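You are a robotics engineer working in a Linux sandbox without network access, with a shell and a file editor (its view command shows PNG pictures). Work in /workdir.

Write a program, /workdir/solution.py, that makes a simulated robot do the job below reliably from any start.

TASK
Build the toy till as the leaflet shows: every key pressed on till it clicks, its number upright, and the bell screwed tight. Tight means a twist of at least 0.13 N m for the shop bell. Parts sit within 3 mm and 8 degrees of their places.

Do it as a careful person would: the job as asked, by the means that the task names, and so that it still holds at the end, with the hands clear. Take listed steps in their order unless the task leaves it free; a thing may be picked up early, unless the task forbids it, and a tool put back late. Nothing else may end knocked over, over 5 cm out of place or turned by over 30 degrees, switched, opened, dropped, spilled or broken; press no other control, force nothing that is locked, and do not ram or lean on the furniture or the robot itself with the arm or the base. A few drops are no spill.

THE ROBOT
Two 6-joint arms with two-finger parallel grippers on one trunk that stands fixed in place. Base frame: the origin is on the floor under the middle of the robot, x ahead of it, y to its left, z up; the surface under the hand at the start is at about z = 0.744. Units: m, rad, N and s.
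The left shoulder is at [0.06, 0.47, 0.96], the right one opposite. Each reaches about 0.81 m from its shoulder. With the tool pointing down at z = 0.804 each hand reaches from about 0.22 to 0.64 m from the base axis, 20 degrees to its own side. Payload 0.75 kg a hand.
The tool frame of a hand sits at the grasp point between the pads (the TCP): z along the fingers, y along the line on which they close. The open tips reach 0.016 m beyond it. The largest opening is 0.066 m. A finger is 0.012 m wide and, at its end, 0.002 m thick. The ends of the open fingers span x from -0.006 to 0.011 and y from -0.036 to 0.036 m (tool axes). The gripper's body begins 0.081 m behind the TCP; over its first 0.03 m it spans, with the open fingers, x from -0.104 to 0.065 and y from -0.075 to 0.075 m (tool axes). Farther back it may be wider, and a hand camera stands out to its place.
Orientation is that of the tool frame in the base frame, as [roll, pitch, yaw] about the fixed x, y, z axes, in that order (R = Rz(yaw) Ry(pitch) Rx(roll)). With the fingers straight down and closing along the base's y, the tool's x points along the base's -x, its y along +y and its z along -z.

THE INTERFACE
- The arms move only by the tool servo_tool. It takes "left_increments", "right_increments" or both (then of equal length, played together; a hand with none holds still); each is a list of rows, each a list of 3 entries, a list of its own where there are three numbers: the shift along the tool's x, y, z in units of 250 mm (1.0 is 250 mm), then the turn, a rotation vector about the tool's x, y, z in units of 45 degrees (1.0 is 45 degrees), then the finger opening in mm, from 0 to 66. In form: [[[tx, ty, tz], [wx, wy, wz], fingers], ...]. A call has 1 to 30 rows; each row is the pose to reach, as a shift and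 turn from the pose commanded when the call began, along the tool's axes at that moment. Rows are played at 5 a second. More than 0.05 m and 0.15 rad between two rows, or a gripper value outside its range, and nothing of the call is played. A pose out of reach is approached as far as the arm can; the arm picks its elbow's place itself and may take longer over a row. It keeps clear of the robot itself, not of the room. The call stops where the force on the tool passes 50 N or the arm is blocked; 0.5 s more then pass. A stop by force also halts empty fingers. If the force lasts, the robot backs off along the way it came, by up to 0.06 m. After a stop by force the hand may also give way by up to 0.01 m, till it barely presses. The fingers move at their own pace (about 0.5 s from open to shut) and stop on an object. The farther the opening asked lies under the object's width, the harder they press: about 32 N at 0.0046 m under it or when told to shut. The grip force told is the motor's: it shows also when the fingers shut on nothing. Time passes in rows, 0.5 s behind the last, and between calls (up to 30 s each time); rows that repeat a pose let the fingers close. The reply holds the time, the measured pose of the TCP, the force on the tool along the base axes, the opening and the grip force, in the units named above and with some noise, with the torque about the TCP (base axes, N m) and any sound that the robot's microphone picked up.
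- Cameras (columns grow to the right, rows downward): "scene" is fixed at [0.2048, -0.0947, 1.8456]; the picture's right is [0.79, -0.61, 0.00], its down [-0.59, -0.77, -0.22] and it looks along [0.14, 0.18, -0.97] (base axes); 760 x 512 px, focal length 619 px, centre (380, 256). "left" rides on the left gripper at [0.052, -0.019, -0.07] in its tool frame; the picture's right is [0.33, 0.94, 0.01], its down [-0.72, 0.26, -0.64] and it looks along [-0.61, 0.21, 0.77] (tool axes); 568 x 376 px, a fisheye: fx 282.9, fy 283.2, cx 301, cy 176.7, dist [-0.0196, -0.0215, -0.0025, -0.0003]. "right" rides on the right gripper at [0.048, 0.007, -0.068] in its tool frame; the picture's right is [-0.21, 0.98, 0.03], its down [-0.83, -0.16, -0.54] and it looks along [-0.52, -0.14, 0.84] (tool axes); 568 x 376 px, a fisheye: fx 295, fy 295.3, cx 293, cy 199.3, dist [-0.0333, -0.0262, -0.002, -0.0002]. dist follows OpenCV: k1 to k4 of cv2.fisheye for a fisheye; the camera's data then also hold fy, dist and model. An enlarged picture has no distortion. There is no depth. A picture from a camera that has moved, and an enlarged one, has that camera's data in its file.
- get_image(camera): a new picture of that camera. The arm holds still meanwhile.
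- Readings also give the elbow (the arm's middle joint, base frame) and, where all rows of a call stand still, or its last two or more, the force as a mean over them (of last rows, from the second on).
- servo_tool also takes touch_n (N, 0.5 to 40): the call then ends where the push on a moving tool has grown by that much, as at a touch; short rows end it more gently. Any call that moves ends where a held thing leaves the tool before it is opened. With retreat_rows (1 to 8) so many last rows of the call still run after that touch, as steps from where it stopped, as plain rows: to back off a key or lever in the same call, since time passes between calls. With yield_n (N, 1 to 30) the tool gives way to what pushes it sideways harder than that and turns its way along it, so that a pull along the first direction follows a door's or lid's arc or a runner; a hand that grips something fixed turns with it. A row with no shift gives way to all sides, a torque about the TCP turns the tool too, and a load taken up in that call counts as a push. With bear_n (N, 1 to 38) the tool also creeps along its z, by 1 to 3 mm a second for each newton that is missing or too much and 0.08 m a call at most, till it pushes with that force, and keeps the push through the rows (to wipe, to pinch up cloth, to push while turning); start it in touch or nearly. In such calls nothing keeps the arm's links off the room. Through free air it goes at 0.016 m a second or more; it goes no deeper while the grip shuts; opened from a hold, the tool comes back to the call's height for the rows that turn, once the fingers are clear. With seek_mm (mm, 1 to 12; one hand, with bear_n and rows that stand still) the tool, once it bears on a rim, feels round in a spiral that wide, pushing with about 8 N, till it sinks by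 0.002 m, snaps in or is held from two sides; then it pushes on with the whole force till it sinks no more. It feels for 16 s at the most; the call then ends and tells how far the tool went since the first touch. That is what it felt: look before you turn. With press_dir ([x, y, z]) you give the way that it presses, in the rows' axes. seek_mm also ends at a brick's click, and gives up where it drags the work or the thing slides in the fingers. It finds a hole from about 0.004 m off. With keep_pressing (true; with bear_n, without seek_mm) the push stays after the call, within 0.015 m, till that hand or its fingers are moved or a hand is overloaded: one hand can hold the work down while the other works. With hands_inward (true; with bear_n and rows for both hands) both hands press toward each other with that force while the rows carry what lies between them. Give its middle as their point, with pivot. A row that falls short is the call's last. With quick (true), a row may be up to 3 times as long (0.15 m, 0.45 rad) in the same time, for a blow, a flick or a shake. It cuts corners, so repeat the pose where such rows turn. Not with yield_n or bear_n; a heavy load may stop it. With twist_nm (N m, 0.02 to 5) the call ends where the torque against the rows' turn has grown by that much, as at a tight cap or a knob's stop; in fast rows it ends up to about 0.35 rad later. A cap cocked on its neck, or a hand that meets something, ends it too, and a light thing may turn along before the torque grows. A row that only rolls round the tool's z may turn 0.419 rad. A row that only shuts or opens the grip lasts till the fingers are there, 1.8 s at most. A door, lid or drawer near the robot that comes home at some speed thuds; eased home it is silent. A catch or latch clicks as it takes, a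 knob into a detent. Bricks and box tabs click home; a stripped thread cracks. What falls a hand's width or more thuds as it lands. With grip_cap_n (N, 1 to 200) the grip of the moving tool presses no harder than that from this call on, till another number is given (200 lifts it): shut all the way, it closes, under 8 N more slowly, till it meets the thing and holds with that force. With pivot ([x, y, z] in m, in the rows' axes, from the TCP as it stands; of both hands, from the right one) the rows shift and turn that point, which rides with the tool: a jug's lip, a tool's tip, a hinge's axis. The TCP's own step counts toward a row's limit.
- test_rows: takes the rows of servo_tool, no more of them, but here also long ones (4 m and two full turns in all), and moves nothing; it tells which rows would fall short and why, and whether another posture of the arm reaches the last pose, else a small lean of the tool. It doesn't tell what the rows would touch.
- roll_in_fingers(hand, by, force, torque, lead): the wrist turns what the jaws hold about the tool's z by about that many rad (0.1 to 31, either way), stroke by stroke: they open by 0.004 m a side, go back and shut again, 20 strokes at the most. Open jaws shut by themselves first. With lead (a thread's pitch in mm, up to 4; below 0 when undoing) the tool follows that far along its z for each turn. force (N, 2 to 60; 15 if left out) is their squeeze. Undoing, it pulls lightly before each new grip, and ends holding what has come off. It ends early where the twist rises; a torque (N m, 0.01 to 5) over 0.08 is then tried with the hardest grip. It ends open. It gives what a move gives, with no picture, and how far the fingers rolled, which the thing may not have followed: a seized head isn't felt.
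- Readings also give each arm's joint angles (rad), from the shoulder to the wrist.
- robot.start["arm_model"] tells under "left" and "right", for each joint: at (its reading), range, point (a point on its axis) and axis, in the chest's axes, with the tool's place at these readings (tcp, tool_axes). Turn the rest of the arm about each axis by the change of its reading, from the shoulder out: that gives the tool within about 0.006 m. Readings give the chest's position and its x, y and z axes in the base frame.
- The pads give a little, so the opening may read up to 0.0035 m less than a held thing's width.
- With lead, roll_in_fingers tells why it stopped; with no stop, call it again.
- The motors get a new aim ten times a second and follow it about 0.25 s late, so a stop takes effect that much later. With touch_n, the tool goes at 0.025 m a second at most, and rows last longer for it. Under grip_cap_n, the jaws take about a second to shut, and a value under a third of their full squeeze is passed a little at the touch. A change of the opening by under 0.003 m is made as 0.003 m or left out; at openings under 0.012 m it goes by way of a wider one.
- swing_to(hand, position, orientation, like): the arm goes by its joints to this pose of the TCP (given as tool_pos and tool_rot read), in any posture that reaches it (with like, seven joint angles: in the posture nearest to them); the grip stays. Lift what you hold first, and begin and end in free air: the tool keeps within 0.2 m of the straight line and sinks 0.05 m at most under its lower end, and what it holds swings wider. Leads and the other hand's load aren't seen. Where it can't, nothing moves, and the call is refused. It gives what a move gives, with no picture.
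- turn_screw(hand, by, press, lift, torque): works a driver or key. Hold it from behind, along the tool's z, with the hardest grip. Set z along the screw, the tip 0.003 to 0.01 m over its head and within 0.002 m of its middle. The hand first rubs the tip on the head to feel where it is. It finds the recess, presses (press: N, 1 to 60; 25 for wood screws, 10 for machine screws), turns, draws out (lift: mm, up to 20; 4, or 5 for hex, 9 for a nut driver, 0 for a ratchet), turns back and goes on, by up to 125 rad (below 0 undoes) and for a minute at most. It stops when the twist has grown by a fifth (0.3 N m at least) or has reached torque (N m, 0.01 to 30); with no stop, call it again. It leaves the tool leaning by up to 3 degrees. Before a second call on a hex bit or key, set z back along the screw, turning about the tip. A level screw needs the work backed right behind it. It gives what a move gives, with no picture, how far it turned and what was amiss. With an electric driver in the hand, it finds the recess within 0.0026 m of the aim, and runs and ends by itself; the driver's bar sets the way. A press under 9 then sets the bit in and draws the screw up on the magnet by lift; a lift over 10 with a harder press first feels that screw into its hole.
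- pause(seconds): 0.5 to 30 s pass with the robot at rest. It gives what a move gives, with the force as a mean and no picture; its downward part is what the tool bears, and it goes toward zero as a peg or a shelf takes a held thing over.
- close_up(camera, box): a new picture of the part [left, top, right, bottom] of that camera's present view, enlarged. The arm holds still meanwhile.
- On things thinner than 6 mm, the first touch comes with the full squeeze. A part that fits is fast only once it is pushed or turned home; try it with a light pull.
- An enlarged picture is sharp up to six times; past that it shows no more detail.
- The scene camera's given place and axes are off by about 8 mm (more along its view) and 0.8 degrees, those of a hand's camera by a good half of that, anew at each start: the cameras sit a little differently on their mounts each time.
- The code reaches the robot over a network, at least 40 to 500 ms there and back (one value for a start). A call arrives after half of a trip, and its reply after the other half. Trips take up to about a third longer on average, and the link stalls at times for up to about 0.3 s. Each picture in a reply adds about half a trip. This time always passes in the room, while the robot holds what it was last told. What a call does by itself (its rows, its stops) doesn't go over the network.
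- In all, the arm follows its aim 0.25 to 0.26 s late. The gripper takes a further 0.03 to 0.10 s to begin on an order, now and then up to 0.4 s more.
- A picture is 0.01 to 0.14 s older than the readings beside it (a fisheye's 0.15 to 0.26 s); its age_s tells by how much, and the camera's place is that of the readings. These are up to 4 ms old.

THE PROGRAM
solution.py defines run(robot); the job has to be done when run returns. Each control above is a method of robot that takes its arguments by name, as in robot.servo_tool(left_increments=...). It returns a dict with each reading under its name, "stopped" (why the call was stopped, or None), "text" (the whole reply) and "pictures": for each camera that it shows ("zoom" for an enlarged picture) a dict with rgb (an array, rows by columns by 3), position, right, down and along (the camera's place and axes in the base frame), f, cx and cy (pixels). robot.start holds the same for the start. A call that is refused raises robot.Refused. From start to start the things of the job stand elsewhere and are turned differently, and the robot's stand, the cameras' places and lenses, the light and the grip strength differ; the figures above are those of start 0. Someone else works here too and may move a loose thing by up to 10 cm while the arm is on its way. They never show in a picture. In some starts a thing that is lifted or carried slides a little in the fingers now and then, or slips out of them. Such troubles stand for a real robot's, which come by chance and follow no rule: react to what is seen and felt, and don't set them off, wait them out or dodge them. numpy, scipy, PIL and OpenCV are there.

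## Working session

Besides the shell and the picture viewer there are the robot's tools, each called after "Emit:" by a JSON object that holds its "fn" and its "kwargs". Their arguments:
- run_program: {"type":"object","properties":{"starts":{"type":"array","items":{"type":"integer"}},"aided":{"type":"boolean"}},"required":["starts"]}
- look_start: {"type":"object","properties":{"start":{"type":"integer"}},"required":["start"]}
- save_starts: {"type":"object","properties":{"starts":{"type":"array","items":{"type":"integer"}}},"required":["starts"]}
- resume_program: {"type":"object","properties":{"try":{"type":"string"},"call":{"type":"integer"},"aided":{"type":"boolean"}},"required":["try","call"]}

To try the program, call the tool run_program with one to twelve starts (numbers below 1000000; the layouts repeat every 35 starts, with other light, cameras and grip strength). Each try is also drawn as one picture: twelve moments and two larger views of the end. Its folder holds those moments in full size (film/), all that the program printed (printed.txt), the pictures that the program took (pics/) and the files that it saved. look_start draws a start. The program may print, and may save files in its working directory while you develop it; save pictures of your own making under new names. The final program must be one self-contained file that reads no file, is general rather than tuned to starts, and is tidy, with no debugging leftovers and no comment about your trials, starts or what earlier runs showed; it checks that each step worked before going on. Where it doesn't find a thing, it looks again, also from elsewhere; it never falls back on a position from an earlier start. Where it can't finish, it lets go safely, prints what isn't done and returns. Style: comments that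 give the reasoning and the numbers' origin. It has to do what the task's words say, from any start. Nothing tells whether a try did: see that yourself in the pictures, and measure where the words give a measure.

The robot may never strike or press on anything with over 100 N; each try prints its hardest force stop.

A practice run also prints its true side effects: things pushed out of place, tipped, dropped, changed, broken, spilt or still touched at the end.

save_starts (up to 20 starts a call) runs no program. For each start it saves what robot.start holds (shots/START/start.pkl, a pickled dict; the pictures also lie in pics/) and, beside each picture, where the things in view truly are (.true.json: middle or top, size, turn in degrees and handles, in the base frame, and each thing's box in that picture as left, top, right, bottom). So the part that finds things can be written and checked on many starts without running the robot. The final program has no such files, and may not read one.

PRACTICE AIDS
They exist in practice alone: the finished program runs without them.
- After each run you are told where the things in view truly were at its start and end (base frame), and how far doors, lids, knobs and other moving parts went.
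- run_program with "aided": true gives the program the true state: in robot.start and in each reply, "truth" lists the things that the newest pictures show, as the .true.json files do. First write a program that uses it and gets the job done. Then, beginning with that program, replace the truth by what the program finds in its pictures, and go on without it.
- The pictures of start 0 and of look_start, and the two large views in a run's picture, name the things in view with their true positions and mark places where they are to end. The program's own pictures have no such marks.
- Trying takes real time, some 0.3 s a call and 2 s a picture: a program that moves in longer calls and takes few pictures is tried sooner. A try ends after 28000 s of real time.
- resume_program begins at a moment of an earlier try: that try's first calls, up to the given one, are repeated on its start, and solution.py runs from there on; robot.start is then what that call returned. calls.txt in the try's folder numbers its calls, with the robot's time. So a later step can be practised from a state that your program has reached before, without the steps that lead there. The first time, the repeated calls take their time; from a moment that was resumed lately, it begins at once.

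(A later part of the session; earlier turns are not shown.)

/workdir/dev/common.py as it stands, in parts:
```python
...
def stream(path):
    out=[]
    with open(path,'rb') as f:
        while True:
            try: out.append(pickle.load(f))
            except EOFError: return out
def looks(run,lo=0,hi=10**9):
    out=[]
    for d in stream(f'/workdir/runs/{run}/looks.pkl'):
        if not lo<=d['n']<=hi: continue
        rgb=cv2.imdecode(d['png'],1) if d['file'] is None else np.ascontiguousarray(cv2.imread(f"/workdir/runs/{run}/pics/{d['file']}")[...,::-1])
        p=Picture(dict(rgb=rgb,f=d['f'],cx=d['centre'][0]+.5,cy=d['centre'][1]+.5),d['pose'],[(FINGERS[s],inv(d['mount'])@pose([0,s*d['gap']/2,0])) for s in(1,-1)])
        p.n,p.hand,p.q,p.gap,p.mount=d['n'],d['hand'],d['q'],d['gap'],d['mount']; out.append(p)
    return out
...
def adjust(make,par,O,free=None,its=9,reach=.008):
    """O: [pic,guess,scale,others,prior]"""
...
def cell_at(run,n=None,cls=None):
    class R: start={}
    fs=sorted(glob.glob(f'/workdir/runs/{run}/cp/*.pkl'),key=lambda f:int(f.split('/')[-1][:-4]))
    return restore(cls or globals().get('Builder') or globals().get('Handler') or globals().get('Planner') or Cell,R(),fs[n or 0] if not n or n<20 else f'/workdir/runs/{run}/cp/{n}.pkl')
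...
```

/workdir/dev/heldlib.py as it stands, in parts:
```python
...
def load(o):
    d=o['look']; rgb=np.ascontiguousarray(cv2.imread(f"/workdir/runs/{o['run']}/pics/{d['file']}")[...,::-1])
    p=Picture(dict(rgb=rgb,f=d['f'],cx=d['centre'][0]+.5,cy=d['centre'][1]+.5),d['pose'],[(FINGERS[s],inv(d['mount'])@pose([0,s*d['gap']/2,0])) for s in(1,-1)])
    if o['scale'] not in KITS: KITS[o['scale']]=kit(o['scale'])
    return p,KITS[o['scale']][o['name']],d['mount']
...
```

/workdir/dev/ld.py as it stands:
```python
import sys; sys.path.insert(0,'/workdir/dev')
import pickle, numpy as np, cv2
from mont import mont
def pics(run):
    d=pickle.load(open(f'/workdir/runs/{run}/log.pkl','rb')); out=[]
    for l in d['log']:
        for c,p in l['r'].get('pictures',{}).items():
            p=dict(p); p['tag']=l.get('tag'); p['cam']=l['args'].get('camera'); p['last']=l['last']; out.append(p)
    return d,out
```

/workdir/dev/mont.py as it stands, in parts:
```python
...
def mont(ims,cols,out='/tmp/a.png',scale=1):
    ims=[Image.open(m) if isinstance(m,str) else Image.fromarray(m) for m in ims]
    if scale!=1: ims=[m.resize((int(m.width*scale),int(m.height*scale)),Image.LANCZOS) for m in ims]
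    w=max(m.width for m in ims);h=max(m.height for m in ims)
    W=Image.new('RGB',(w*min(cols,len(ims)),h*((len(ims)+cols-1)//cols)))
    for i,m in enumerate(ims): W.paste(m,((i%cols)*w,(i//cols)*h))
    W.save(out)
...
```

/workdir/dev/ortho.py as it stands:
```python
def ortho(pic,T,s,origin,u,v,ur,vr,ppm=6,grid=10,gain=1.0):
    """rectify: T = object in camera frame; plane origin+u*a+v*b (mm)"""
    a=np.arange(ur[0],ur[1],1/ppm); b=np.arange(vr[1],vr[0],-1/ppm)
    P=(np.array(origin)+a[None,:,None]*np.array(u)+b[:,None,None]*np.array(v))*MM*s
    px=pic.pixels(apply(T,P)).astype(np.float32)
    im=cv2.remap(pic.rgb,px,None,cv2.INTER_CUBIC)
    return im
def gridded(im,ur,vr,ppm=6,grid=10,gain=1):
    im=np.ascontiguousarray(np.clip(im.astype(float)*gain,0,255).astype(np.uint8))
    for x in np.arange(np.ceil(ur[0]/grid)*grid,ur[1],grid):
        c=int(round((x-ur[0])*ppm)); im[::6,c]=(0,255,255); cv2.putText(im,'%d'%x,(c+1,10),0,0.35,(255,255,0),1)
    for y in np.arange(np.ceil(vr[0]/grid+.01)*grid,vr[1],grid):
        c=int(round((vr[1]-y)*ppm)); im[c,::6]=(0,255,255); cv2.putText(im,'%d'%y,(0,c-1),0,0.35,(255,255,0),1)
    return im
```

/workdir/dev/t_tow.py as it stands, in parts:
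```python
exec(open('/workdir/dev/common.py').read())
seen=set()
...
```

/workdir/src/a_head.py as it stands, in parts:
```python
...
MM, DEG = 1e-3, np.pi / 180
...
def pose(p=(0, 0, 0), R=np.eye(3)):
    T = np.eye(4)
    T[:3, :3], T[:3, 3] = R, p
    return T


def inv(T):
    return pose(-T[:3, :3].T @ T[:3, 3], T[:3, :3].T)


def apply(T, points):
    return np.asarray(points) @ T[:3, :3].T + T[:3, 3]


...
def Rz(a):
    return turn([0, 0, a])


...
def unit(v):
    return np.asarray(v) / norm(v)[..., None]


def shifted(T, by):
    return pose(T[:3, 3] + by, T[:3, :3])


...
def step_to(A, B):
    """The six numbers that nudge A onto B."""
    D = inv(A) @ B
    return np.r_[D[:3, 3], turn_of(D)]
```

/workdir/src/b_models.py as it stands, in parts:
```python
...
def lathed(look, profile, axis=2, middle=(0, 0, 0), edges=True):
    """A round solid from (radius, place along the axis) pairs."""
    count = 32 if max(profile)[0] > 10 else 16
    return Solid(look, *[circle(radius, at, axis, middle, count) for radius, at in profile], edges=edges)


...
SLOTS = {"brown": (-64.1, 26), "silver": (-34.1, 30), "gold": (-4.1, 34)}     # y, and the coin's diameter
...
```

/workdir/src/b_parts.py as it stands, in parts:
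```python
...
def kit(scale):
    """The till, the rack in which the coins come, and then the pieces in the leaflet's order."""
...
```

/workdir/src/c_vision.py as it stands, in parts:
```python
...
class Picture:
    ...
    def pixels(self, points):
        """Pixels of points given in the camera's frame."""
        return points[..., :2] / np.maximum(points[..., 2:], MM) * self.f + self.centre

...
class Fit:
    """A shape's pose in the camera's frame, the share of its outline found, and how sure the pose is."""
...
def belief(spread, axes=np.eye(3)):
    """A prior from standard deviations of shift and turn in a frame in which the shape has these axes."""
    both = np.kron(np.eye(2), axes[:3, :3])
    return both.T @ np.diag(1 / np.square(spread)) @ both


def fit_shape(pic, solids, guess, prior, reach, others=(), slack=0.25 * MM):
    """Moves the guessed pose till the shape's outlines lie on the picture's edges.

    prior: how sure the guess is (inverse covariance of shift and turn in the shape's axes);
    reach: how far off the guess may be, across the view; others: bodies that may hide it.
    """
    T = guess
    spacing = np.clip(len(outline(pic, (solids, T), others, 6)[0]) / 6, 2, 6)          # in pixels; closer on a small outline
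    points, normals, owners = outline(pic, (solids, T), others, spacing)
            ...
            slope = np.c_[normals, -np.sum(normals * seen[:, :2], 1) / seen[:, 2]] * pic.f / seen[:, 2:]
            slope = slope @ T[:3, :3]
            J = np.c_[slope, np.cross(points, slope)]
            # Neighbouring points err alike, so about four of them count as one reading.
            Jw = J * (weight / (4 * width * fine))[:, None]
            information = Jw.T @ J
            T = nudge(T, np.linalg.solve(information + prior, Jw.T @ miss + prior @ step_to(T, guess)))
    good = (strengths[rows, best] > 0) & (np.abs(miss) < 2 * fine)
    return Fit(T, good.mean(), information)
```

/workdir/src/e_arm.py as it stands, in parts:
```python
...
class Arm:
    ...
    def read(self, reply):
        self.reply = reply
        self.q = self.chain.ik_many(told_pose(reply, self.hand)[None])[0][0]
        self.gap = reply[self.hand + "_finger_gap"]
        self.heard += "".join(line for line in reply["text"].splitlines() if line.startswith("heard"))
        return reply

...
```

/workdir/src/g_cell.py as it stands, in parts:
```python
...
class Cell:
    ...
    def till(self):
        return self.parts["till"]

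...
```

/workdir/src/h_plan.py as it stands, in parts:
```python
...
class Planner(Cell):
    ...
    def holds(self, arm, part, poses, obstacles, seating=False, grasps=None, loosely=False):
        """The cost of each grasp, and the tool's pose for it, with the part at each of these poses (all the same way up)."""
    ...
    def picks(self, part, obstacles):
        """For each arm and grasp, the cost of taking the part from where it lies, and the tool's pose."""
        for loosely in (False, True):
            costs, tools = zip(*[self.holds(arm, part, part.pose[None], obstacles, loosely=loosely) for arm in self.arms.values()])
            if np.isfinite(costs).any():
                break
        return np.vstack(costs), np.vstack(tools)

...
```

```bash
cd /workdir; cat > dev/knob.py <<'E'
exec(open('/workdir/dev/common.py').read())
import re
cases=[]
for run in sorted(glob.glob('/workdir/runs/0[45]*/notes.txt'))[-40:]:
    r=run.split('/')[-2]
    ns=[(int(l.split()[0][1:]),float(l.split()[4])) for l in open(run) if 'proud drawer' in l]
    if not ns or not glob.glob(f'/workdir/runs/{r}/cp/*.pkl'): continue
    F=stream(f'/workdir/runs/{r}/fits.pkl'); c=cell_at(r)
    for n,sh in ns:
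        try: p=looks(r,n,n)[0]
        except Exception as e: continue
        f=max((f for f in F if f[0]==n),key=lambda f:f[2],default=None)
        if f is None: continue
        cases.append((r,n,sh,c.scale,f[3]))
pickle.dump(cases,open('/tmp/knob.pkl','wb')); print(len(cases))
out=[]
sel=[k for k in cases if k[0]=='056_start228']+sorted(cases,key=lambda k:k[2])[::len(cases)//18][:18]
for r,n,sh,s,T in sel:
    p=looks(r,n,n)[0]; sol=kit(s)['drawer'].solids[3]
    px=p.pixels(apply(T,sol.points)); m=(px.min(0)+px.max(0))/2; h=(px.max(0)-px.min(0)).max()*0.8; z=150/h
    A=np.array([[z,0,150-z*m[0]],[0,z,150-z*m[1]]]); im=cv2.warpAffine(p.rgb,A,(300,300),flags=cv2.INTER_CUBIC)
    hull=cv2.convexHull(np.float32(px@A[:,:2].T+A[:,2])); cv2.polylines(im,[np.int32(hull*8)],True,(0,255,0),1,cv2.LINE_AA,3)
    im=np.ascontiguousarray(im[::-1,::-1]); cv2.putText(im,f'{r[-3:]} {n} {sh}',(3,16),0,0.5,(255,255,0),1); out.append(im)
mont(out,6,scale=1)
E
OMP_NUM_THREADS=1 python3 dev/knob.py
```

```text
148
```

View /tmp/a.png

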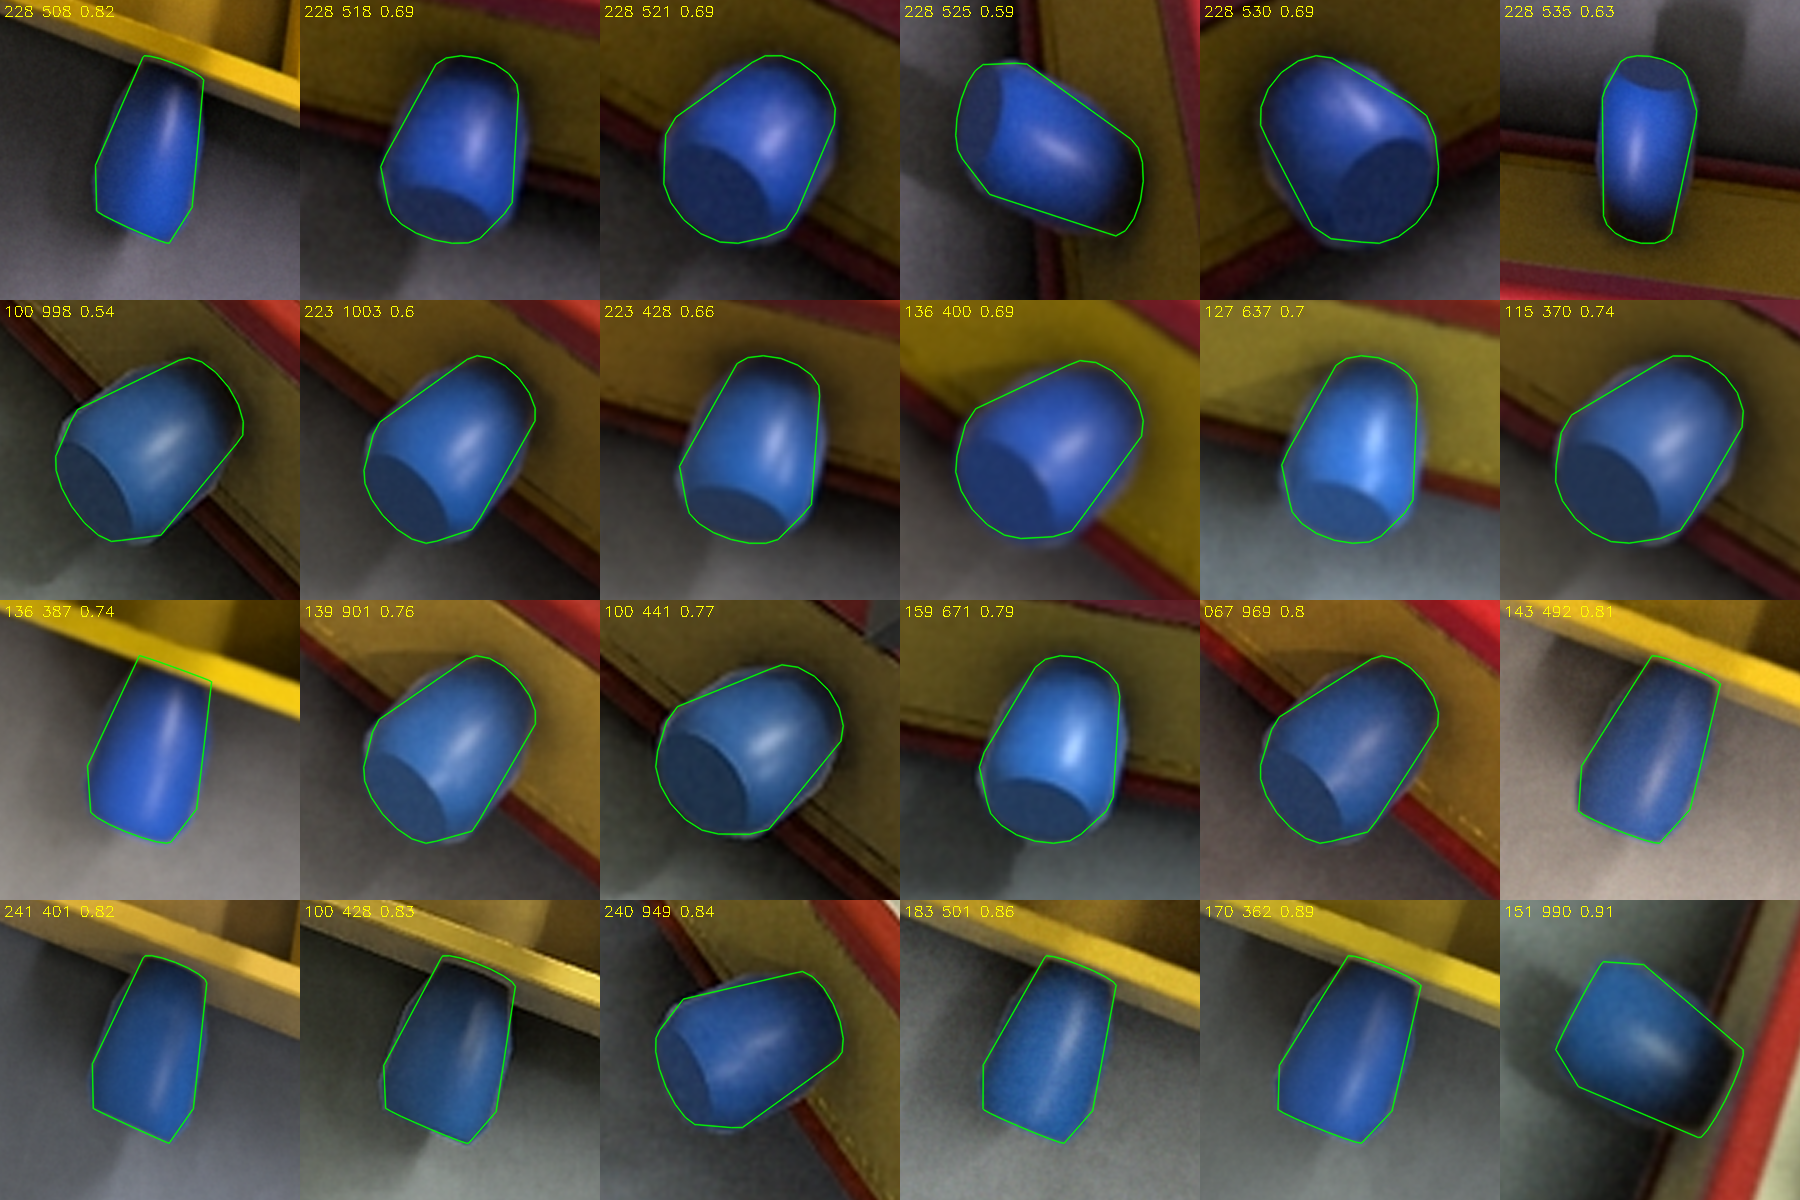

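```bash
cd /workdir; grep -n "solids\[" src/*.py | cut -c1-170; cat > dev/knob2.py <<'E'
exec(open('/workdir/dev/common.py').read())
cases=pickle.load(open('/tmp/knob.pkl','rb'))[::3]
def make(p): return [lathed("blue",((p.r1,-61),(p.r2,-65),(p.r3,-69),(p.r4,-72.5),(p.r5,-75.5),(p.r6,-78)),1,(0,0,18)),lathed("blue",((6.4,-56),(p.r1,-61)),1,(0,0,18),False)]
O=[[looks(r,n,n)[0],T,s,(),belief([1*MM,2*MM,.3*MM,.01,.01,.02])] for r,n,sh,s,T in cases]
par,F=adjust(make,dict(r1=7.9,r2=8.8,r3=9.2,r4=9,r5=8.1,r6=6.6),O,reach=.002,its=9)
print(np.mean([(inv(o[1])@f.T)[:3,3] for o,f in zip(O,F)],0)*1e3)
E
OMP_NUM_THREADS=1 python3 dev/knob2.py
```

```text
src/f_find.py:162:                looks = np.array([LOOKS[part.solids[k].look] for k in owners])
src/f_find.py:217:    visible = first_hits(ends / ends[:, 2:], [(part.solids[:1], inv(pic.pose) @ T)] + others)[0] > ends[:, 2]
src/f_find.py:226:    solids = part.solids[:2 if part.name == "bell" else 1]
src/g_cell.py:96:        points = np.vstack([arm.hull(arm.gap)] + ([apply(arm.held, edge_points(arm.part.solids[:1]))] if arm.part else []))
src/g_cell.py:167:        elif score >= SURE or score > part.score and not any(overlap(apply(T, 0.8 * part.points), apply(P, solids[0].points))
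src/h_plan.py:110:        room, edges = self.room_for(part), edge_points(part.solids[:4])
src/i_hand.py:182:        vacant = self.heights()[cells_of(apply(arm.origin, edge_points(part.solids[:1])))].max() < self.table + 5 * MM
src/i_hand.py:266:        ground = np.vstack([share * edge_points(till.solids[:1]) for share in np.linspace(0.2, 1.1, 7)])
src/j_build.py:138:            solids, outs = part.solids[3:4], range(0, 90, 4)Traceback (most recent call last):
  File "/workdir/dev/knob2.py", line 5, in <module>
    par,F=adjust(make,dict(r1=7.9,r2=8.8,r3=9.2,r4=9,r5=8.1,r6=6.6),O,reach=.002,its=9)
          ~~~~~~^^^^^^^^^^^^^^^^^^^^^^^^^^^^^^^^^^^^^^^^^^^^^^^^^^^^^^^^^^^^^^^^^^^^^^^
  File "<string>", line 41, in adjust
  File "/workdir/dev/ba.py", line 18, in bundle
    pts,n,o,f,good=fit.found
                   ^^^^^^^^^
AttributeError: 'Fit' object has no attribute 'found'
```

```bash
cd /workdir; grep -n "plan brown\|plan silver\|plan gold\| site \|till_move" runs/056_start231/notes.txt | cut -c1-200; echo; grep -n "TROUBLE" runs/056_start232/notes.txt runs/056_start220/notes.txt; cat src/e_arm.py | sed -n 1,214p
```

```text
154:#177 153s site <420.0 -0.0 731.1 y-165.0 t0.0> 23.5
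155:#177 153s till_move 47.4 left <28.1 -0.7 72.3 y90.0 t150.0> <420.0 20.0 731.1 y180.0 t0.0> 7
156:#177 153s till_move 23 left <28.1 -0.7 72.3 y90.0 t150.0> <420.0 20.0 731.1 y180.0 t0.0> 7
276:#367 432s till_move 3.5 left <-7.6 -23.8 71.7 y0.0 t142.5> <420.0 20.0 731.1 y180.0 t0.0> 12
586:#882 1164s plan brown right 0.09 5.7 <397.9 -201.9 767.9 y-81.6 t172.3> None
602:#906 1197s plan silver right 0.06 1.7 <407.1 -256.1 770.7 y-81.6 t178.5> None
617:#929 1226s plan gold right 0.05 0.92 <392.5 -153.0 772.7 y-81.7 t179.2> None

runs/056_start232/notes.txt:219:#296 412s TROUBLE the till is not seen where it was 
runs/056_start220/notes.txt:334:#523 736s TROUBLE the fingers shut to 25.0 mm on the key 8 
runs/056_start220/notes.txt:387:#598 841s TROUBLE the key 8 doesn't go into its seat 


# ---------------------------------------------------------------- moving an arm

OPEN = 66 * MM
REST = np.array([0, -0.35, 1.95, 0, 1.35, 0])        # folded up over its own side, clear of the other arm
STIFFNESS = np.array([43, 265, 227, 78, 37, 20])     # of the joints, in N m per rad
DOWN = np.diag([-1.0, 1, -1])        # fingers down, camera on the robot's side


class Arm:
    """Drives one arm in joint space. q is where the motors are; adding the offsets gives the true angles."""

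    def __init__(self, robot, hand):
        self.robot, self.hand, self.chain = robot, hand, Chain(robot.start, hand)
        self.heard, self.other = "", None            # the sounds of its calls; the other arm
        self.read(robot.start)
        self.aim, self.aim_known, self.opening = self.q.copy(), False, OPEN
        self.part = self.held = None                 # what it holds, and that part's pose in the tool's frame
        self.span, self.origin = 0.0, None           # the fingers' gap when they took it, and where it lay
        self.load = 0.0                              # the weight borne, in N
        # A joint rests short of its aim by sag * lever + friction * direction + drift (rad); all are learnt on the way.
        self.habit = np.array([[0, 5, 0], [42, 12, 0], [38, 6.5, 0], [0, 2.7, 0], [0, 2.2, 0], [0, 3.5, 0]]) * 1e-3
        self.doubt = np.array([np.diag([s, f, 0]) for s, f in zip([0, 12, 12, 10, 10, 0], [2, 4, 3, 1.5, 1.5, 2])]) ** 2 * 1e-6

    def read(self, reply):
        self.reply = reply
        self.q = self.chain.ik_many(told_pose(reply, self.hand)[None])[0][0]
        self.gap = reply[self.hand + "_finger_gap"]
        self.heard += "".join(line for line in reply["text"].splitlines() if line.startswith("heard"))
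        return reply

    @property
    def angles(self):
        return self.q + self.chain.offsets

    @property
    def tool(self):
        return self.chain.fk(self.angles)

    @property
    def holding(self):
        return self.part is not None and self.gap > self.span / 2

    def hull(self, opening):
        """Points on the fingers, the gripper and its camera, in the tool's frame."""
        finger = FINGER_POINTS + [0, opening / 2, 0]
        return np.vstack([finger, finger * [1, -1, 1], GRIPPER_POINTS, CAMERA_POINTS + self.chain.mount[:3, 3]])

    def near(self, T):
        """Joint angles for the pose; where it is out of reach, for one drawn back toward the rest pose."""
        step = step_to(T, self.chain.fk(np.r_[self.chain.ik_many(T[None])[0][0, 0], REST[1:]])) * [1, 1, 1, 0, 0, 0]
        angles, ok = self.chain.ik_many(np.array([nudge(T, step * s) for s in np.linspace(0, 0.5, 26)]), -4 * MM)
        return angles[ok.argmax()].clip(LOW - 0.02, HIGH + 0.02)

    def strain(self, poses, spare):
        """How ill each tool pose suits the arm: 0 is easy; infinite where it, or 4 cm over it, is out of reach."""
        q, ok = self.chain.ik_many(poses, spare)
        above = poses.copy()
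        above[:, 2, 3] += 0.04
        ok &= self.chain.ik_many(above, spare - 2 * MM)[1]
        straightness = (0.48 / np.maximum(q[:, 2] - self.chain.crank, 0.1)) ** 4          # a stretched arm aims badly
        return np.where(ok, np.sum(((2 * q - LOW - HIGH) / (HIGH - LOW)) ** 6, 1) * 0.5 + 0.02 * q[:, 5] ** 2 + straightness, np.inf)

    def levers(self, q):
        """How fast the arm's weight, taken to sit in the wrist, rises with each joint (m per rad)."""
        return self.chain.jacobian(q, apply(self.chain.fk(q), [0, 0, -0.13]))[2]

    def lead(self, q, direction):
        lead = self.habit[:, 0] * self.levers(q) + self.habit[:, 1] * direction + self.habit[:, 2]
        return lead + self.load * self.chain.jacobian(q)[2] / STIFFNESS if self.load else lead

    def beyond(self, force):
        """How far past their angles the soft joints must be aimed for the fingertips to press with this force."""
        return self.chain.jacobian(self.angles, apply(self.tool, FINGERTIP))[:3].T @ force / STIFFNESS

    def learn(self, direction):
        """One step of a Kalman filter for each joint that has moved freely in a known direction."""
        features = np.c_[self.levers(self.q), direction, np.ones(6)]
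        fading = np.array([1, 1, 0.85])
        for j in np.flatnonzero(np.abs(direction) > 0.99):
            self.habit[j] *= fading
            self.doubt[j] = self.doubt[j] * np.outer(fading, fading) + np.diag([0.0003, 0.0002, 0.0016]) ** 2
            gain = self.doubt[j] @ features[j]
            gain /= features[j] @ gain + 0.003 ** 2
            self.habit[j] += gain * np.clip(self.aim[j] - self.q[j] - self.habit[j] @ features[j], -0.012, 0.012)
            self.doubt[j] -= np.outer(gain, features[j] @ self.doubt[j])

    def rows(self, aims):
        back = inv(self.chain.fk(self.aim))
        steps = [back @ self.chain.fk(aim) for aim in aims]
        return [[list(D[:3, 3] / 0.25), list(turn_of(D) / (45 * DEG)), float(self.opening / MM)] for D in steps]

    def play(self, aims, **options):
        """Sends joint aims as rows, in calls that turn less than half a turn. Tells why it stopped, if it did."""
        pairs, aims = zip([self.aim, *aims], aims), []
        for a, b in pairs:                           # a row may go 0.05 m and 0.15 rad, a quick one three times as far
            step = step_to(self.chain.fk(a), self.chain.fk(b)) / (3 if options.get("quick") else 1)
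            aims += list(np.linspace(a, b, 2 + int(max(norm(step[:3]) / 0.045, norm(step[3:]) / 0.14)))[1:])
        while aims:
            turned = np.cumsum(np.abs(np.diff([self.aim] + aims[:30], axis=0)).sum(1))
            count = max(1, np.searchsorted(turned, 3.0))
            part, aims = aims[:count], aims[count:]
            reply = self.read(self.robot.servo_tool(**{self.hand + "_increments": self.rows(part)}, **options))
            self.aim = np.array(part[-1])
            self.aim_known &= "out of reach" not in reply["text"]
            if reply["stopped"]:
                self.lose_aim()
                return reply["stopped"]
        return None

    def lose_aim(self):
        """After a stop the robot has changed both arms' aims by itself; the next swing sets one anew."""
        for arm in (self, self.other):
            arm.aim, arm.aim_known = arm.q + arm.lead(arm.q, 0), False

    def check(self, stopped):
        if stopped:
            raise Trouble(f"the {self.hand} arm was stopped: {stopped}")

    def swing(self, angles):
        q = angles - self.chain.offsets
        aim = q + self.lead(q, np.clip((q - self.q) / 0.005, -1, 1))
        T = self.chain.fk(aim)
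        try:
            reply = self.read(self.robot.swing_to(
                hand=self.hand, position=list(T[:3, 3]), like=list(np.insert(aim * self.chain.sign, 2, 0)),
                orientation=list(Rotation.from_matrix(T[:3, :3]).as_euler("xyz"))))
        except self.robot.Refused:
            self.check(self.follow([[angles]], 0.1))
            return
        self.aim, self.aim_known = aim, True
        if reply["stopped"]:
            self.lose_aim()

    def paced(self, qs, speed):
        """Motor angles, row by row, along a path: at up to speed m/s, easing in and out, and resting at its end."""
        tools = [self.chain.fk(q) for q in qs]
        steps = np.array([step_to(A, B) for A, B in zip(tools, tools[1:])])
        turned = np.maximum(norm(steps[:, 3:]), np.abs(np.diff(qs, axis=0)).max(1))
        way = np.r_[0, np.cumsum(np.maximum(norm(steps[:, :3]), 0.18 * turned) + 1e-9)]
        count = int(np.ceil(way[-1] / (0.2 * speed))) + 2
        pace = np.minimum(1, np.minimum(np.arange(1, count + 1) / 2, (np.arange(count, 0, -1) - 0.5) / 3))
        marks = way[-1] * np.r_[np.cumsum(pace) / pace.sum(), 1]
        return np.array([np.interp(marks, way, column) for column in qs.T]).T

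    def follow(self, legs, speed=0.3, learn=True, push=None, **options):
        """Goes along legs, each a list of true joint angles, leading sag and friction.

        With push, a force in N, the fingertips then press with that force for a moment and ease off again.
        """
        aims, first, last, direction = [], self.q, self.q, np.zeros(6)
        for leg in legs:
            first, qs = last, np.vstack([last, leg - self.chain.offsets])
            if leg is legs[-1] or np.ptp(qs, axis=0).max() > 0.005:
                for q in self.paced(qs, speed):
                    direction, last = np.clip(direction + (q - last) / 0.002, -1, 1), q
                    aims.append(q + self.lead(q, direction))
        if push is not None:
            aims += [aims[-1] + self.beyond(push) * share for share in (0.35, 0.7, 1, 1, 0.4, 0, 0)]
        stopped = self.play(aims, quick=speed > 0.1, **options)
        if learn and push is None and not stopped and self.aim_known and not self.load:
            self.learn(direction * (np.abs(last - first) > 0.015))
        return stopped

    def line(self, T, speed=0.1, **options):
        """Takes the tool straight to the true pose T."""
        step = step_to(self.tool, T)
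        shares = np.linspace(0, 1, 2 + int(norm(step[:3]) / 0.01))[1:]
        angles, ok = self.chain.ik_many(np.array([nudge(self.tool, step * s) for s in shares]), -4 * MM)
        if not ok.all():
            raise Trouble(f"the {self.hand} hand can't reach that far")
        return self.follow([angles], speed, **options)

    def rise(self, by, speed=0.08):
        """Draws the tool straight up, as far as the arm's reach allows."""
        self.check(self.follow([[self.near(raised(self.tool, dz)) for dz in np.linspace(0, by, 6)[1:]]], speed))

    def trim(self, T):
        """One small move of those joints that are off the true pose T; the others rest in the middle of their friction."""
        miss = self.chain.ik_many(T[None])[0][0] - self.angles
        if np.abs(miss).max() > 0.5:
            raise Trouble(f"the {self.hand} hand is far from where it should be")
        effect = np.abs(miss) * np.maximum(norm(self.chain.jacobian(self.q)[:3].T), 0.05)
        direction = np.sign(miss) * (effect > 0.4 * MM)
        aim = self.q + miss * np.abs(direction) + self.lead(self.q, direction)
        self.check(self.play([self.aim + (aim - self.aim) * s for s in (0.65, 1, 1)]))
        self.learn(direction)

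    def grip(self, opening, rows=1, **options):
        self.opening = float(np.clip(opening, 0, OPEN))
        return self.play([self.aim] * rows, **options)

    def fingers(self):
        """The fingers as bodies in the camera's frame."""
        return [(FINGERS[side], inv(self.chain.mount) @ pose([0, side * self.gap / 2, 0])) for side in (1, -1)]

    def look(self, points):
        """An enlarged picture that holds these points of the room, as far as the camera sees them."""
        lens, size = self.chain.lens, np.array(self.chain.frame_size)
        seen = apply(inv(self.tool @ self.chain.mount), points)
        angle = np.minimum(np.arctan2(norm(seen[:, :2]), seen[:, 2]), 52 * DEG)
        bent = angle * (1 + angle[:, None] ** [2, 4, 6, 8] @ lens["dist"])
        px = unit(seen[:, :2] + 1e-9) * bent[:, None] * lens["f"] + [lens["cx"], lens["cy"]]
        low, high = np.clip(px.min(0), 0, size - 60), np.clip(px.max(0), 60, size)
        box = [int(v) for v in (*low, *np.maximum(high, low + 60))]
        data = self.robot.close_up(camera=self.hand, box=box)["pictures"]["zoom"]
        self.q = self.chain.ik_many((told_camera(data) @ inv(self.chain.told_mount))[None])[0][0]
        return Picture(data, self.tool @ self.chain.mount, self.fingers())

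    def look_at(self, point, radius):
        camera = self.tool @ self.chain.mount
        across = np.linalg.svd([point - camera[:3, 3]])[2][1:]
        return self.look(point + circle(radius, 0, count=12)[:, :2] @ across)
```

```bash
cd /workdir; cat dev/ba.py | head -40; cat src/d_kin.py | sed -n 1,75p
```

```text
# bundle adjustment of a parametric model over many fits
from scipy.optimize import nnls
def draw(pic,fit,solids=None,scale=1,flip=True):
    im=pic.rgb.copy()
    if fit.found is not None:
        pts,n,o,f,g=fit.found
        for u,k in zip(pic.pixels(apply(fit.T,pts)),g): cv2.circle(im,(int(round(u[0]*8)),int(round(u[1]*8))),8,(0,255,0) if k else (255,0,255),-1,cv2.LINE_AA,3)
    if flip: im=np.ascontiguousarray(im[::-1,::-1])
    cv2.putText(im,'%.2f'%fit.share,(5,25),0,0.9,(255,255,0),2)
    return im
def bundle(make,par,free,obs,sig=3.0,slack=0.25e-3):
    """obs: (pic, fit, scale). one Gauss-Newton step with poses eliminated"""
    H=np.eye(len(free))/sig**2; g=np.zeros(len(free)); rs=[]
    for pic,fit,s,*ex in obs:
        S=make(par,*ex); dS=[]
        for k in free:
            p=dict(par); p[k]+=0.01; dS.append([(a.points-b.points)/0.01 for a,b in zip(make(p,*ex),S)])
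        pts,n,o,f,good=fit.found
        seen=apply(fit.T,pts); miss=np.sum((f-pic.pixels(seen))*n,1)
        fine=max(slack*pic.f/np.median(seen[:,2]),0.7)
        w=np.exp(-0.5*(miss/(1.5*fine))**2)*good/fine**2/4
        sl=np.c_[n,-np.sum(n*seen[:,:2],1)/seen[:,2]]*pic.f/seen[:,2:]@fit.T[:3,:3]
        J=np.c_[sl,np.cross(pts,sl)]; A=np.zeros((len(pts),len(free)))
        for k in set(o):
            m=o==k; V=S[k].points*s; px=pic.pixels(apply(fit.T,V))
            a=cv2.convexHull(px.astype(np.float32),returnPoints=False)[:,0]; b=np.roll(a,-1)
            e=V[b]-V[a]; t=np.clip(np.einsum('ijk,jk->ij',pts[m][:,None]-V[a],e)/(np.sum(e*e,1)+1e-15),0,1)
            j=norm(pts[m][:,None]-V[a]-t[...,None]*e).argmin(1); t=t[np.arange(len(j)),j][:,None]
            for c,d in enumerate(dS): A[m,c]=np.sum(sl[m]*(d[k][a[j]]*(1-t)+d[k][b[j]]*t),1)*s
        Hp=np.linalg.inv((J*w[:,None]).T@J+getattr(fit,'prior',np.eye(6)*1e-3)); B=(A*w[:,None]).T@J
        H+=(A*w[:,None]).T@A-B@Hp@B.T; g+=(A*w[:,None]).T@miss-B@Hp@((J*w[:,None]).T@miss+(fit.prior@step_to(fit.T,fit.guess) if hasattr(fit,'prior') else 0)); rs+=list(miss[good])
    d=np.linalg.solve(H,g); sd=np.sqrt(np.diag(np.linalg.inv(H)))
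    par=dict(par)
    for k,v in zip(free,d): par[k]+=np.clip(v,-1.5,1.5)
    return par,dict(zip(free,sd)),np.std(rs)
def camT(p): return pose(p['position'],Rotation.from_matrix(np.c_[p['right'],p['down'],p['along']]).as_matrix())
def toolT(r,h): return pose(r[h+'_tool_pos'],Rotation.from_euler('xyz',r[h+'_tool_rot']).as_matrix())


# ---------------------------------------------------------------- kinematics and calibration

AXIS = [2, 1, 1, 2, 1, 2]            # each joint's axis in its own link's frame; the third of the seven readings is a fixed dummy
# Well inside the joints' ranges, and clear of the straight wrist, where the posture may flip.
LOW = np.array([-2.0, -1.2, 0.25, -1.9, 0.2, -2.9])
HIGH = np.array([2.0, 1.212, 2.75, 1.9, 2.10, 2.9])


class Chain:
    """One arm's kinematics, from the robot's own model, with the errors found by calibration."""

    def __init__(self, start, hand):
        model = start["arm_model"][hand]
        shoulder, elbow, wrist = (np.array(model["point"][i]) for i in (1, 3, 5))
        self.shoulder = shoulder + start["chest position"]
        self.sign = np.where(np.array(AXIS) == 2, np.sign(model["axis"][0][2]), 1)
        self.upper, self.fore, self.hand = norm(elbow - shoulder), norm(wrist - elbow), norm(model["tcp"] - wrist)
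        self.crank = np.arctan2(np.cross(model["axis"][1], [0, 0, 1]) @ (elbow - shoulder), (elbow - shoulder)[2]) - model["at"][1]
        self.lens = {k: v for k, v in start["pictures"][hand].items() if k != "rgb"}
        self.frame_size = start["pictures"][hand]["rgb"].shape[1::-1]
        self.told_mount = self.mount = inv(told_pose(start, hand)) @ told_camera(self.lens)
        self.offsets = np.zeros(6)

    def links(self, q):
        steps = [self.shoulder, (0, 0, 0), self.upper * np.array([np.sin(self.crank), 0, np.cos(self.crank)]),
                 (0, 0, self.fore), (0, 0, 0), (0, 0, self.hand)]
        joints = [pose(p, turn(np.eye(3)[axis] * a)) for p, axis, a in zip(steps, AXIS, q)]
        return list(itertools.accumulate(joints, np.matmul))

    def fk(self, q):
        return self.links(q)[-1]

    def jacobian(self, q, point=None):
        links = self.links(q)
        axes = np.array([T[:3, axis] for T, axis in zip(links, AXIS)])
        places = np.array([T[:3, 3] for T in links])
        return np.vstack([np.cross(axes, (places[-1] if point is None else point) - places).T, axes.T])

    def ik_many(self, poses, spare=0.0):
        """Elbow-up joint angles for an array of tool poses, and which of them are within reach."""
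        w = poses[:, :3, 3] - self.hand * poses[:, :3, 2] - self.shoulder
        a, b, d = self.upper, self.fore, norm(w)
        q0 = np.arctan2(w[:, 1], w[:, 0])
        q1 = (np.arctan2(norm(w[:, :2]), w[:, 2]) - self.crank
              - np.arccos(np.clip((a * a + d * d - b * b) / (2 * a * d), -1, 1)))
        q2 = np.pi + self.crank - np.arccos(np.clip((a * a + b * b - d * d) / (2 * a * b), -1, 1))
        # The rows of the tool's rotation, taken back through the waist's turn and the forearm's pitch.
        c0, s0, c, s = (f(angle)[:, None] for angle in (q0, q1 + q2) for f in (np.cos, np.sin))
        x, y, z = poses[:, :3, :3].transpose(1, 0, 2)
        x, y = c0 * x + s0 * y, c0 * y - s0 * x
        x, z = c * x - s * z, s * x + c * z
        q = np.c_[q0, q1, q2, np.arctan2(y[:, 2], x[:, 2]), np.arccos(np.clip(z[:, 2], -1, 1)), np.arctan2(z[:, 1], -z[:, 0])]
        return q, (d < a + b - 6 * MM - spare) & np.all((q > LOW + 5 * spare) & (q < HIGH - 5 * spare), 1)

    def ik(self, T, spare=0.0):
        q, ok = self.ik_many(T[None], spare)
        return q[0] if ok[0] else None


def told_pose(reply, hand):
    return pose(reply[hand + "_tool_pos"], Rotation.from_euler("xyz", reply[hand + "_tool_rot"]).as_matrix())


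def told_camera(data):
    return pose(data["position"], Rotation.from_matrix(np.c_[data["right"], data["down"], data["along"]]).as_matrix())


def calibrate(chains, sightings, finger_views, till):
    """Finds the joint offsets, the cameras' mounts, the kit's scale and the till's pose.

    sightings: (hand, joint readings, Fit of the till at scale 1); finger_views: hand -> Fit of the tool.
    """
    def whitener(fit, shift, angle):
```

```bash
cd /workdir; cat > dev/knob2.py <<'E'
exec(open('/workdir/dev/common.py').read())
src=open('/workdir/src/c_vision.py').read()
exec(src[src.index('def fit_shape'):].replace("return Fit(T, good.mean(), information)","f=Fit(T, good.mean(), information); f.found=(points,normals,owners,start+offsets[rows,best][:,None]*normals,good); return f"))
cases=pickle.load(open('/tmp/knob.pkl','rb'))[::2]
def make(p): return [lathed("blue",((p.r1,-61),(p.r2,-65),(p.r3,-69),(p.r4,-72.5),(p.r5,-75.5),(p.r6,-78)),1,(0,0,18)),lathed("blue",((6.4,-56),(p.r1,-61)),1,(0,0,18),False)]
O=[[looks(r,n,n)[0],T,s,(),belief([1*MM,2*MM,.3*MM,.01,.01,.02])] for r,n,sh,s,T in cases]
par,F=adjust(make,dict(r1=7.9,r2=8.8,r3=9.2,r4=9,r5=8.1,r6=6.6),O,reach=.002,its=9)
print(np.mean([(inv(o[1])@f.T)[:3,3] for o,f in zip(O,F)],0)*1e3)
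E
OMP_NUM_THREADS=1 python3 dev/knob2.py
```

```text
0.54 r1=8.17(0.06) r2=8.86(0.04) r3=8.92(0.70) r4=9.03(0.04) r5=8.17(0.05) r6=6.75(0.08) [ 89  92  74 100  84 100  89 100  92  97 100  94  58  89  78  94 100  97  91 100  97  94  97  91  97  97  83 100 100  95  97  81  79  94  89 100 100  89 100  91 100  86  70  97  83  94  91  97  92
 100  86  84  97  94  89 100  97  97  97 100  94 100 100 100 100  89  97  97  89  74  69  94 100 100]
[0.  0.1 0. ]
```

```bash
cd /workdir; cat dev/t_plan2.py; cat > dev/margin.py <<'E'
exec(open('/workdir/dev/common.py').read())
import re
for f in sorted(glob.glob('/workdir/runs/0[45]*/notes.txt')):
    r=f.split('/')[-2]; L=open(f).read().split('\n')
    cp=[l for l in L if 'CHECKPOINT before brown' in l]; tm=[l for l in L if 'till_move' in l]
    if not cp or not tm: continue
    m=re.findall(r'<([-\d.]+) ([-\d.]+) ([-\d.]+) y([-\d.]+)',tm[0])[-1]; site=pose(np.array(m[:3],float)*MM,Rz(float(m[3])*DEG))
    try: c=cell_at(r,int(cp[0].split()[0][1:]))
    except Exception as e: continue
    d=step_to(site,c.till.pose); out=[]
    for T0 in (site,c.till.pose):
        ms=[]
        for name in SLOTS:
            p=c.parts[name]
            if p.pose is None: continue
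            pk=c.picks(p,[])[0].min(1); best=-99
            for k,arm in enumerate(c.arms.values()):
                if np.isinf(pk[k]): continue
                T=T0@p.place; u=unit((T[:3,3]-arm.chain.shoulder)*[1,1,0]); s=np.arange(-30,100,2)
                ok=np.isfinite(c.holds(arm,p,np.array([shifted(T,u*a*MM) for a in s]),[],True)[0].min(1))
                best=max(best,s[ok].max() if ok.any() else -99)
            ms.append(best)
        out.append(min(ms))
    print(r,int(r.split('start')[1])%35,'site',np.round(site[:2,3],2),round(float(m[3])),'off',np.round(d[:2]*1e3),round(d[5]/DEG,1),'margin',out)
E
OMP_NUM_THREADS=1 python3 dev/margin.py 2>&1 | awk '{gsub(/np.int64/,""); print}'
```

```text
src=open('/workdir/dev/t_tow.py').read(); exec(src[:src.index('for L,r in sorted')])
for L,r in sorted(runs)[int(sys.argv[1])::2]:
    c=cell_at(r); t0=time.time()
    S,C=c.sites(); note=lambda *a: a[0]=='till_move' and globals().update(TM=a) or a[0]=='plan' and globals().update(PL=a); arm,k,leg=c.till_move(S,C); P=c.loose
    msg=['%.0f/%.0f'%(C[0],TM[1]),len(leg),_fmt(c.site)[1:-6],'%.0fs'%(time.time()-t0),'park']
    for p in sorted(P,key=lambda p:-p.pose[1,3]):
        w=c.in_the_way(p); b=c.shielded(p,c.site[None])[0]
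        if w or b and c.movable(p):
            try: at=p.pose[:2,3]; p.pose=c.plan(p,True)[3]; msg.append(p.name+('' if w else '*%s(%.1f)'%(_fmt(at),PL[3])))
            except Trouble as e: msg.append('!'+p.name)
    msg+=['| still']+[p.name for p in P if c.shielded(p,c.site[None])[0]]+['|']
    c.put(c.till,c.site); c.route=[c.site]
    for p in P:
        try:
            worst=0
            for i in range(5):
                a,w,tool,stop=c.plan(p); worst=max(worst,PL[3])
                if stop is None: break
                p.pose=stop
            if i or worst>3: msg.append(f'{p.name}{"+"*i}'+'(%.0f)'%worst*int(worst>3))
        except Trouble as e: msg.append('!'+p.name)
        p.pose=c.till.pose@p.place; p.on=c.till
    print(L,*msg,flush=True)
040_start101 31 site [ 0.4 -0. ] 180 off [5. 4.] -0.9 margin [(52), (52)]
040_start102 32 site [0.4 0.1] 180 off [ 2. -7.] -1.1 margin [(98), (98)]
040_start105 0 site [ 0.4 -0. ] -165 off [5. 8.] 0.6 margin [(98), (98)]
040_start107 2 site [ 0.4 -0. ] -165 off [5. 1.] -1.5 margin [(98), (98)]
040_start109 4 site [ 0.4 -0. ] -165 off [ 1. 18.] -4.7 margin [(98), (98)]
040_start110 5 site [0.4 0. ] -165 off [ 0. -5.] -0.6 margin [(98), (94)]
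040_start111 6 site [0.4 0. ] 180 off [4. 1.] 0.1 margin [(32), (34)]
040_start134 29 site [ 0.4 -0.1] -165 off [ 7. 13.] -1.6 margin [(98), (98)]
045_start114 9 site [ 0.4 -0. ] -165 off [6. 6.] -0.7 margin [(98), (98)]
045_start116 11 site [0.4 0. ] 180 off [ 3. -3.] 0.6 margin [(34), (34)]
045_start119 14 site [0.4 0. ] -165 off [ 2. -6.] 0.4 margin [(84), (80)]
045_start120 15 site [ 0.4 -0. ] -150 off [ 5. -3.] -0.8 margin [(98), (98)]
045_start121 16 site [ 0.4 -0. ] -165 off [5. 1.] -0.0 margin [(98), (98)]
045_start122 17 site [ 0.4 -0. ] -165 off [9. 3.] 0.8 margin [(98), (98)]
045_start125 20 site [ 0.4 -0. ] 180 off [3. 5.] -1.9 margin [(74), (70)]
046_start115 10 site [ 0.4 -0. ] -165 off [ 3. 12.] -4.6 margin [(98), (98)]
046_start117 12 site [0.4 0. ] -165 off [5. 4.] -0.2 margin [(98), (98)]
046_start118 13 site [0.4 0. ] -165 off [0. 8.] 0.6 margin [(98), (98)]
046_start123 18 site [ 0.4 -0. ] -165 off [0. 2.] -0.2 margin [(98), (98)]
046_start127 22 site [ 0.4 -0. ] 180 off [-10.  17.] -13.5 margin [(60), (22)]
046_start128 23 site [ 0.4 -0. ] -165 off [1. 4.] -2.2 margin [(98), (98)]
046_start129 24 site [ 0.4 -0. ] -165 off [3. 4.] 0.7 margin [(98), (98)]
046_start159 19 site [ 0.4 -0. ] -150 off [5. 5.] -3.3 margin [(98), (98)]
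047_start138 33 site [0.4 0. ] 180 off [ 3. -0.] -0.3 margin [(18), (18)]
047_start139 34 site [0.4 0. ] -165 off [2. 3.] -3.5 margin [(98), (92)]
047_start141 1 site [ 0.4 -0. ] -165 off [ 2. -3.] 0.0 margin [(98), (98)]
047_start143 3 site [ 0.4 -0. ] 180 off [-0. 17.] -4.9 margin [(52), (48)]
047_start147 7 site [ 0.4 -0. ] -165 off [ 4. -2.] -0.6 margin [(98), (98)]
047_start167 27 site [0.4 0. ] -165 off [4. 6.] -0.7 margin [(98), (98)]
047_start168 28 site [0.4 0. ] 180 off [ -1. -12.] 2.7 margin [(28), (28)]
047_start183 8 site [ 0.4 -0. ] -150 off [3. 4.] -0.1 margin [(98), (98)]
048_start1050 0 site [ 0.4 -0. ] -165 off [3. 7.] -2.7 margin [(98), (98)]
048_start2067 2 site [ 0.4 -0. ] -165 off [ 6. -0.] -1.6 margin [(98), (98)]
048_start3084 4 site [ 0.4 -0. ] -165 off [10.  9.] -0.8 margin [(98), (98)]
048_start4100 5 site [0.4 0. ] -165 off [1. 5.] -3.1 margin [(98), (92)]
048_start5136 26 site [ 0.4 -0. ] -165 off [4. 2.] -1.3 margin [(98), (98)]
048_start6151 26 site [ 0.4 -0. ] -165 off [4. 4.] -1.2 margin [(98), (98)]
048_start7170 30 site [ 0.4 -0. ] 180 off [2. 7.] 0.0 margin [(60), (68)]
048_start8186 31 site [ 0.4 -0. ] 180 off [1. 6.] -1.8 margin [(48), (46)]
052_start223 13 site [0.4 0. ] -165 off [3. 8.] 0.6 margin [(98), (98)]
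054_start226 16 site [ 0.4 -0. ] -165 off [4. 1.] -0.1 margin [(98), (98)]
054_start239 29 site [ 0.4 -0.1] -165 off [3. 8.] -0.1 margin [(98), (98)]
054_start240 30 site [ 0.4 -0. ] 180 off [ 0. 15.] -7.1 margin [(60), (44)]
054_start241 31 site [ 0.4 -0. ] 180 off [1. 7.] -1.3 margin [(52), (54)]
054_start242 32 site [0.4 0.1] 180 off [-1. -3.] -2.1 margin [(98), (98)]
054_start243 33 site [0.4 0. ] 180 off [0. 5.] -2.6 margin [(18), (12)]
054_start258 13 site [0.4 0. ] -165 off [ 7. -0.] 0.5 margin [(98), (98)]
054_start260 15 site [ 0.4 -0. ] -150 off [ 5. -1.] -0.4 margin [(98), (98)]
056_start220 10 site [ 0.4 -0. ] -165 off [ 4. -2.] -0.7 margin [(98), (98)]
056_start231 21 site [0.4 0. ] 180 off [ 6. -3.] -1.6 margin [(22), (10)]
056_start232 22 site [ 0.4 -0. ] 180 off [3. 5.] -2.7 margin [(52), (46)]
```

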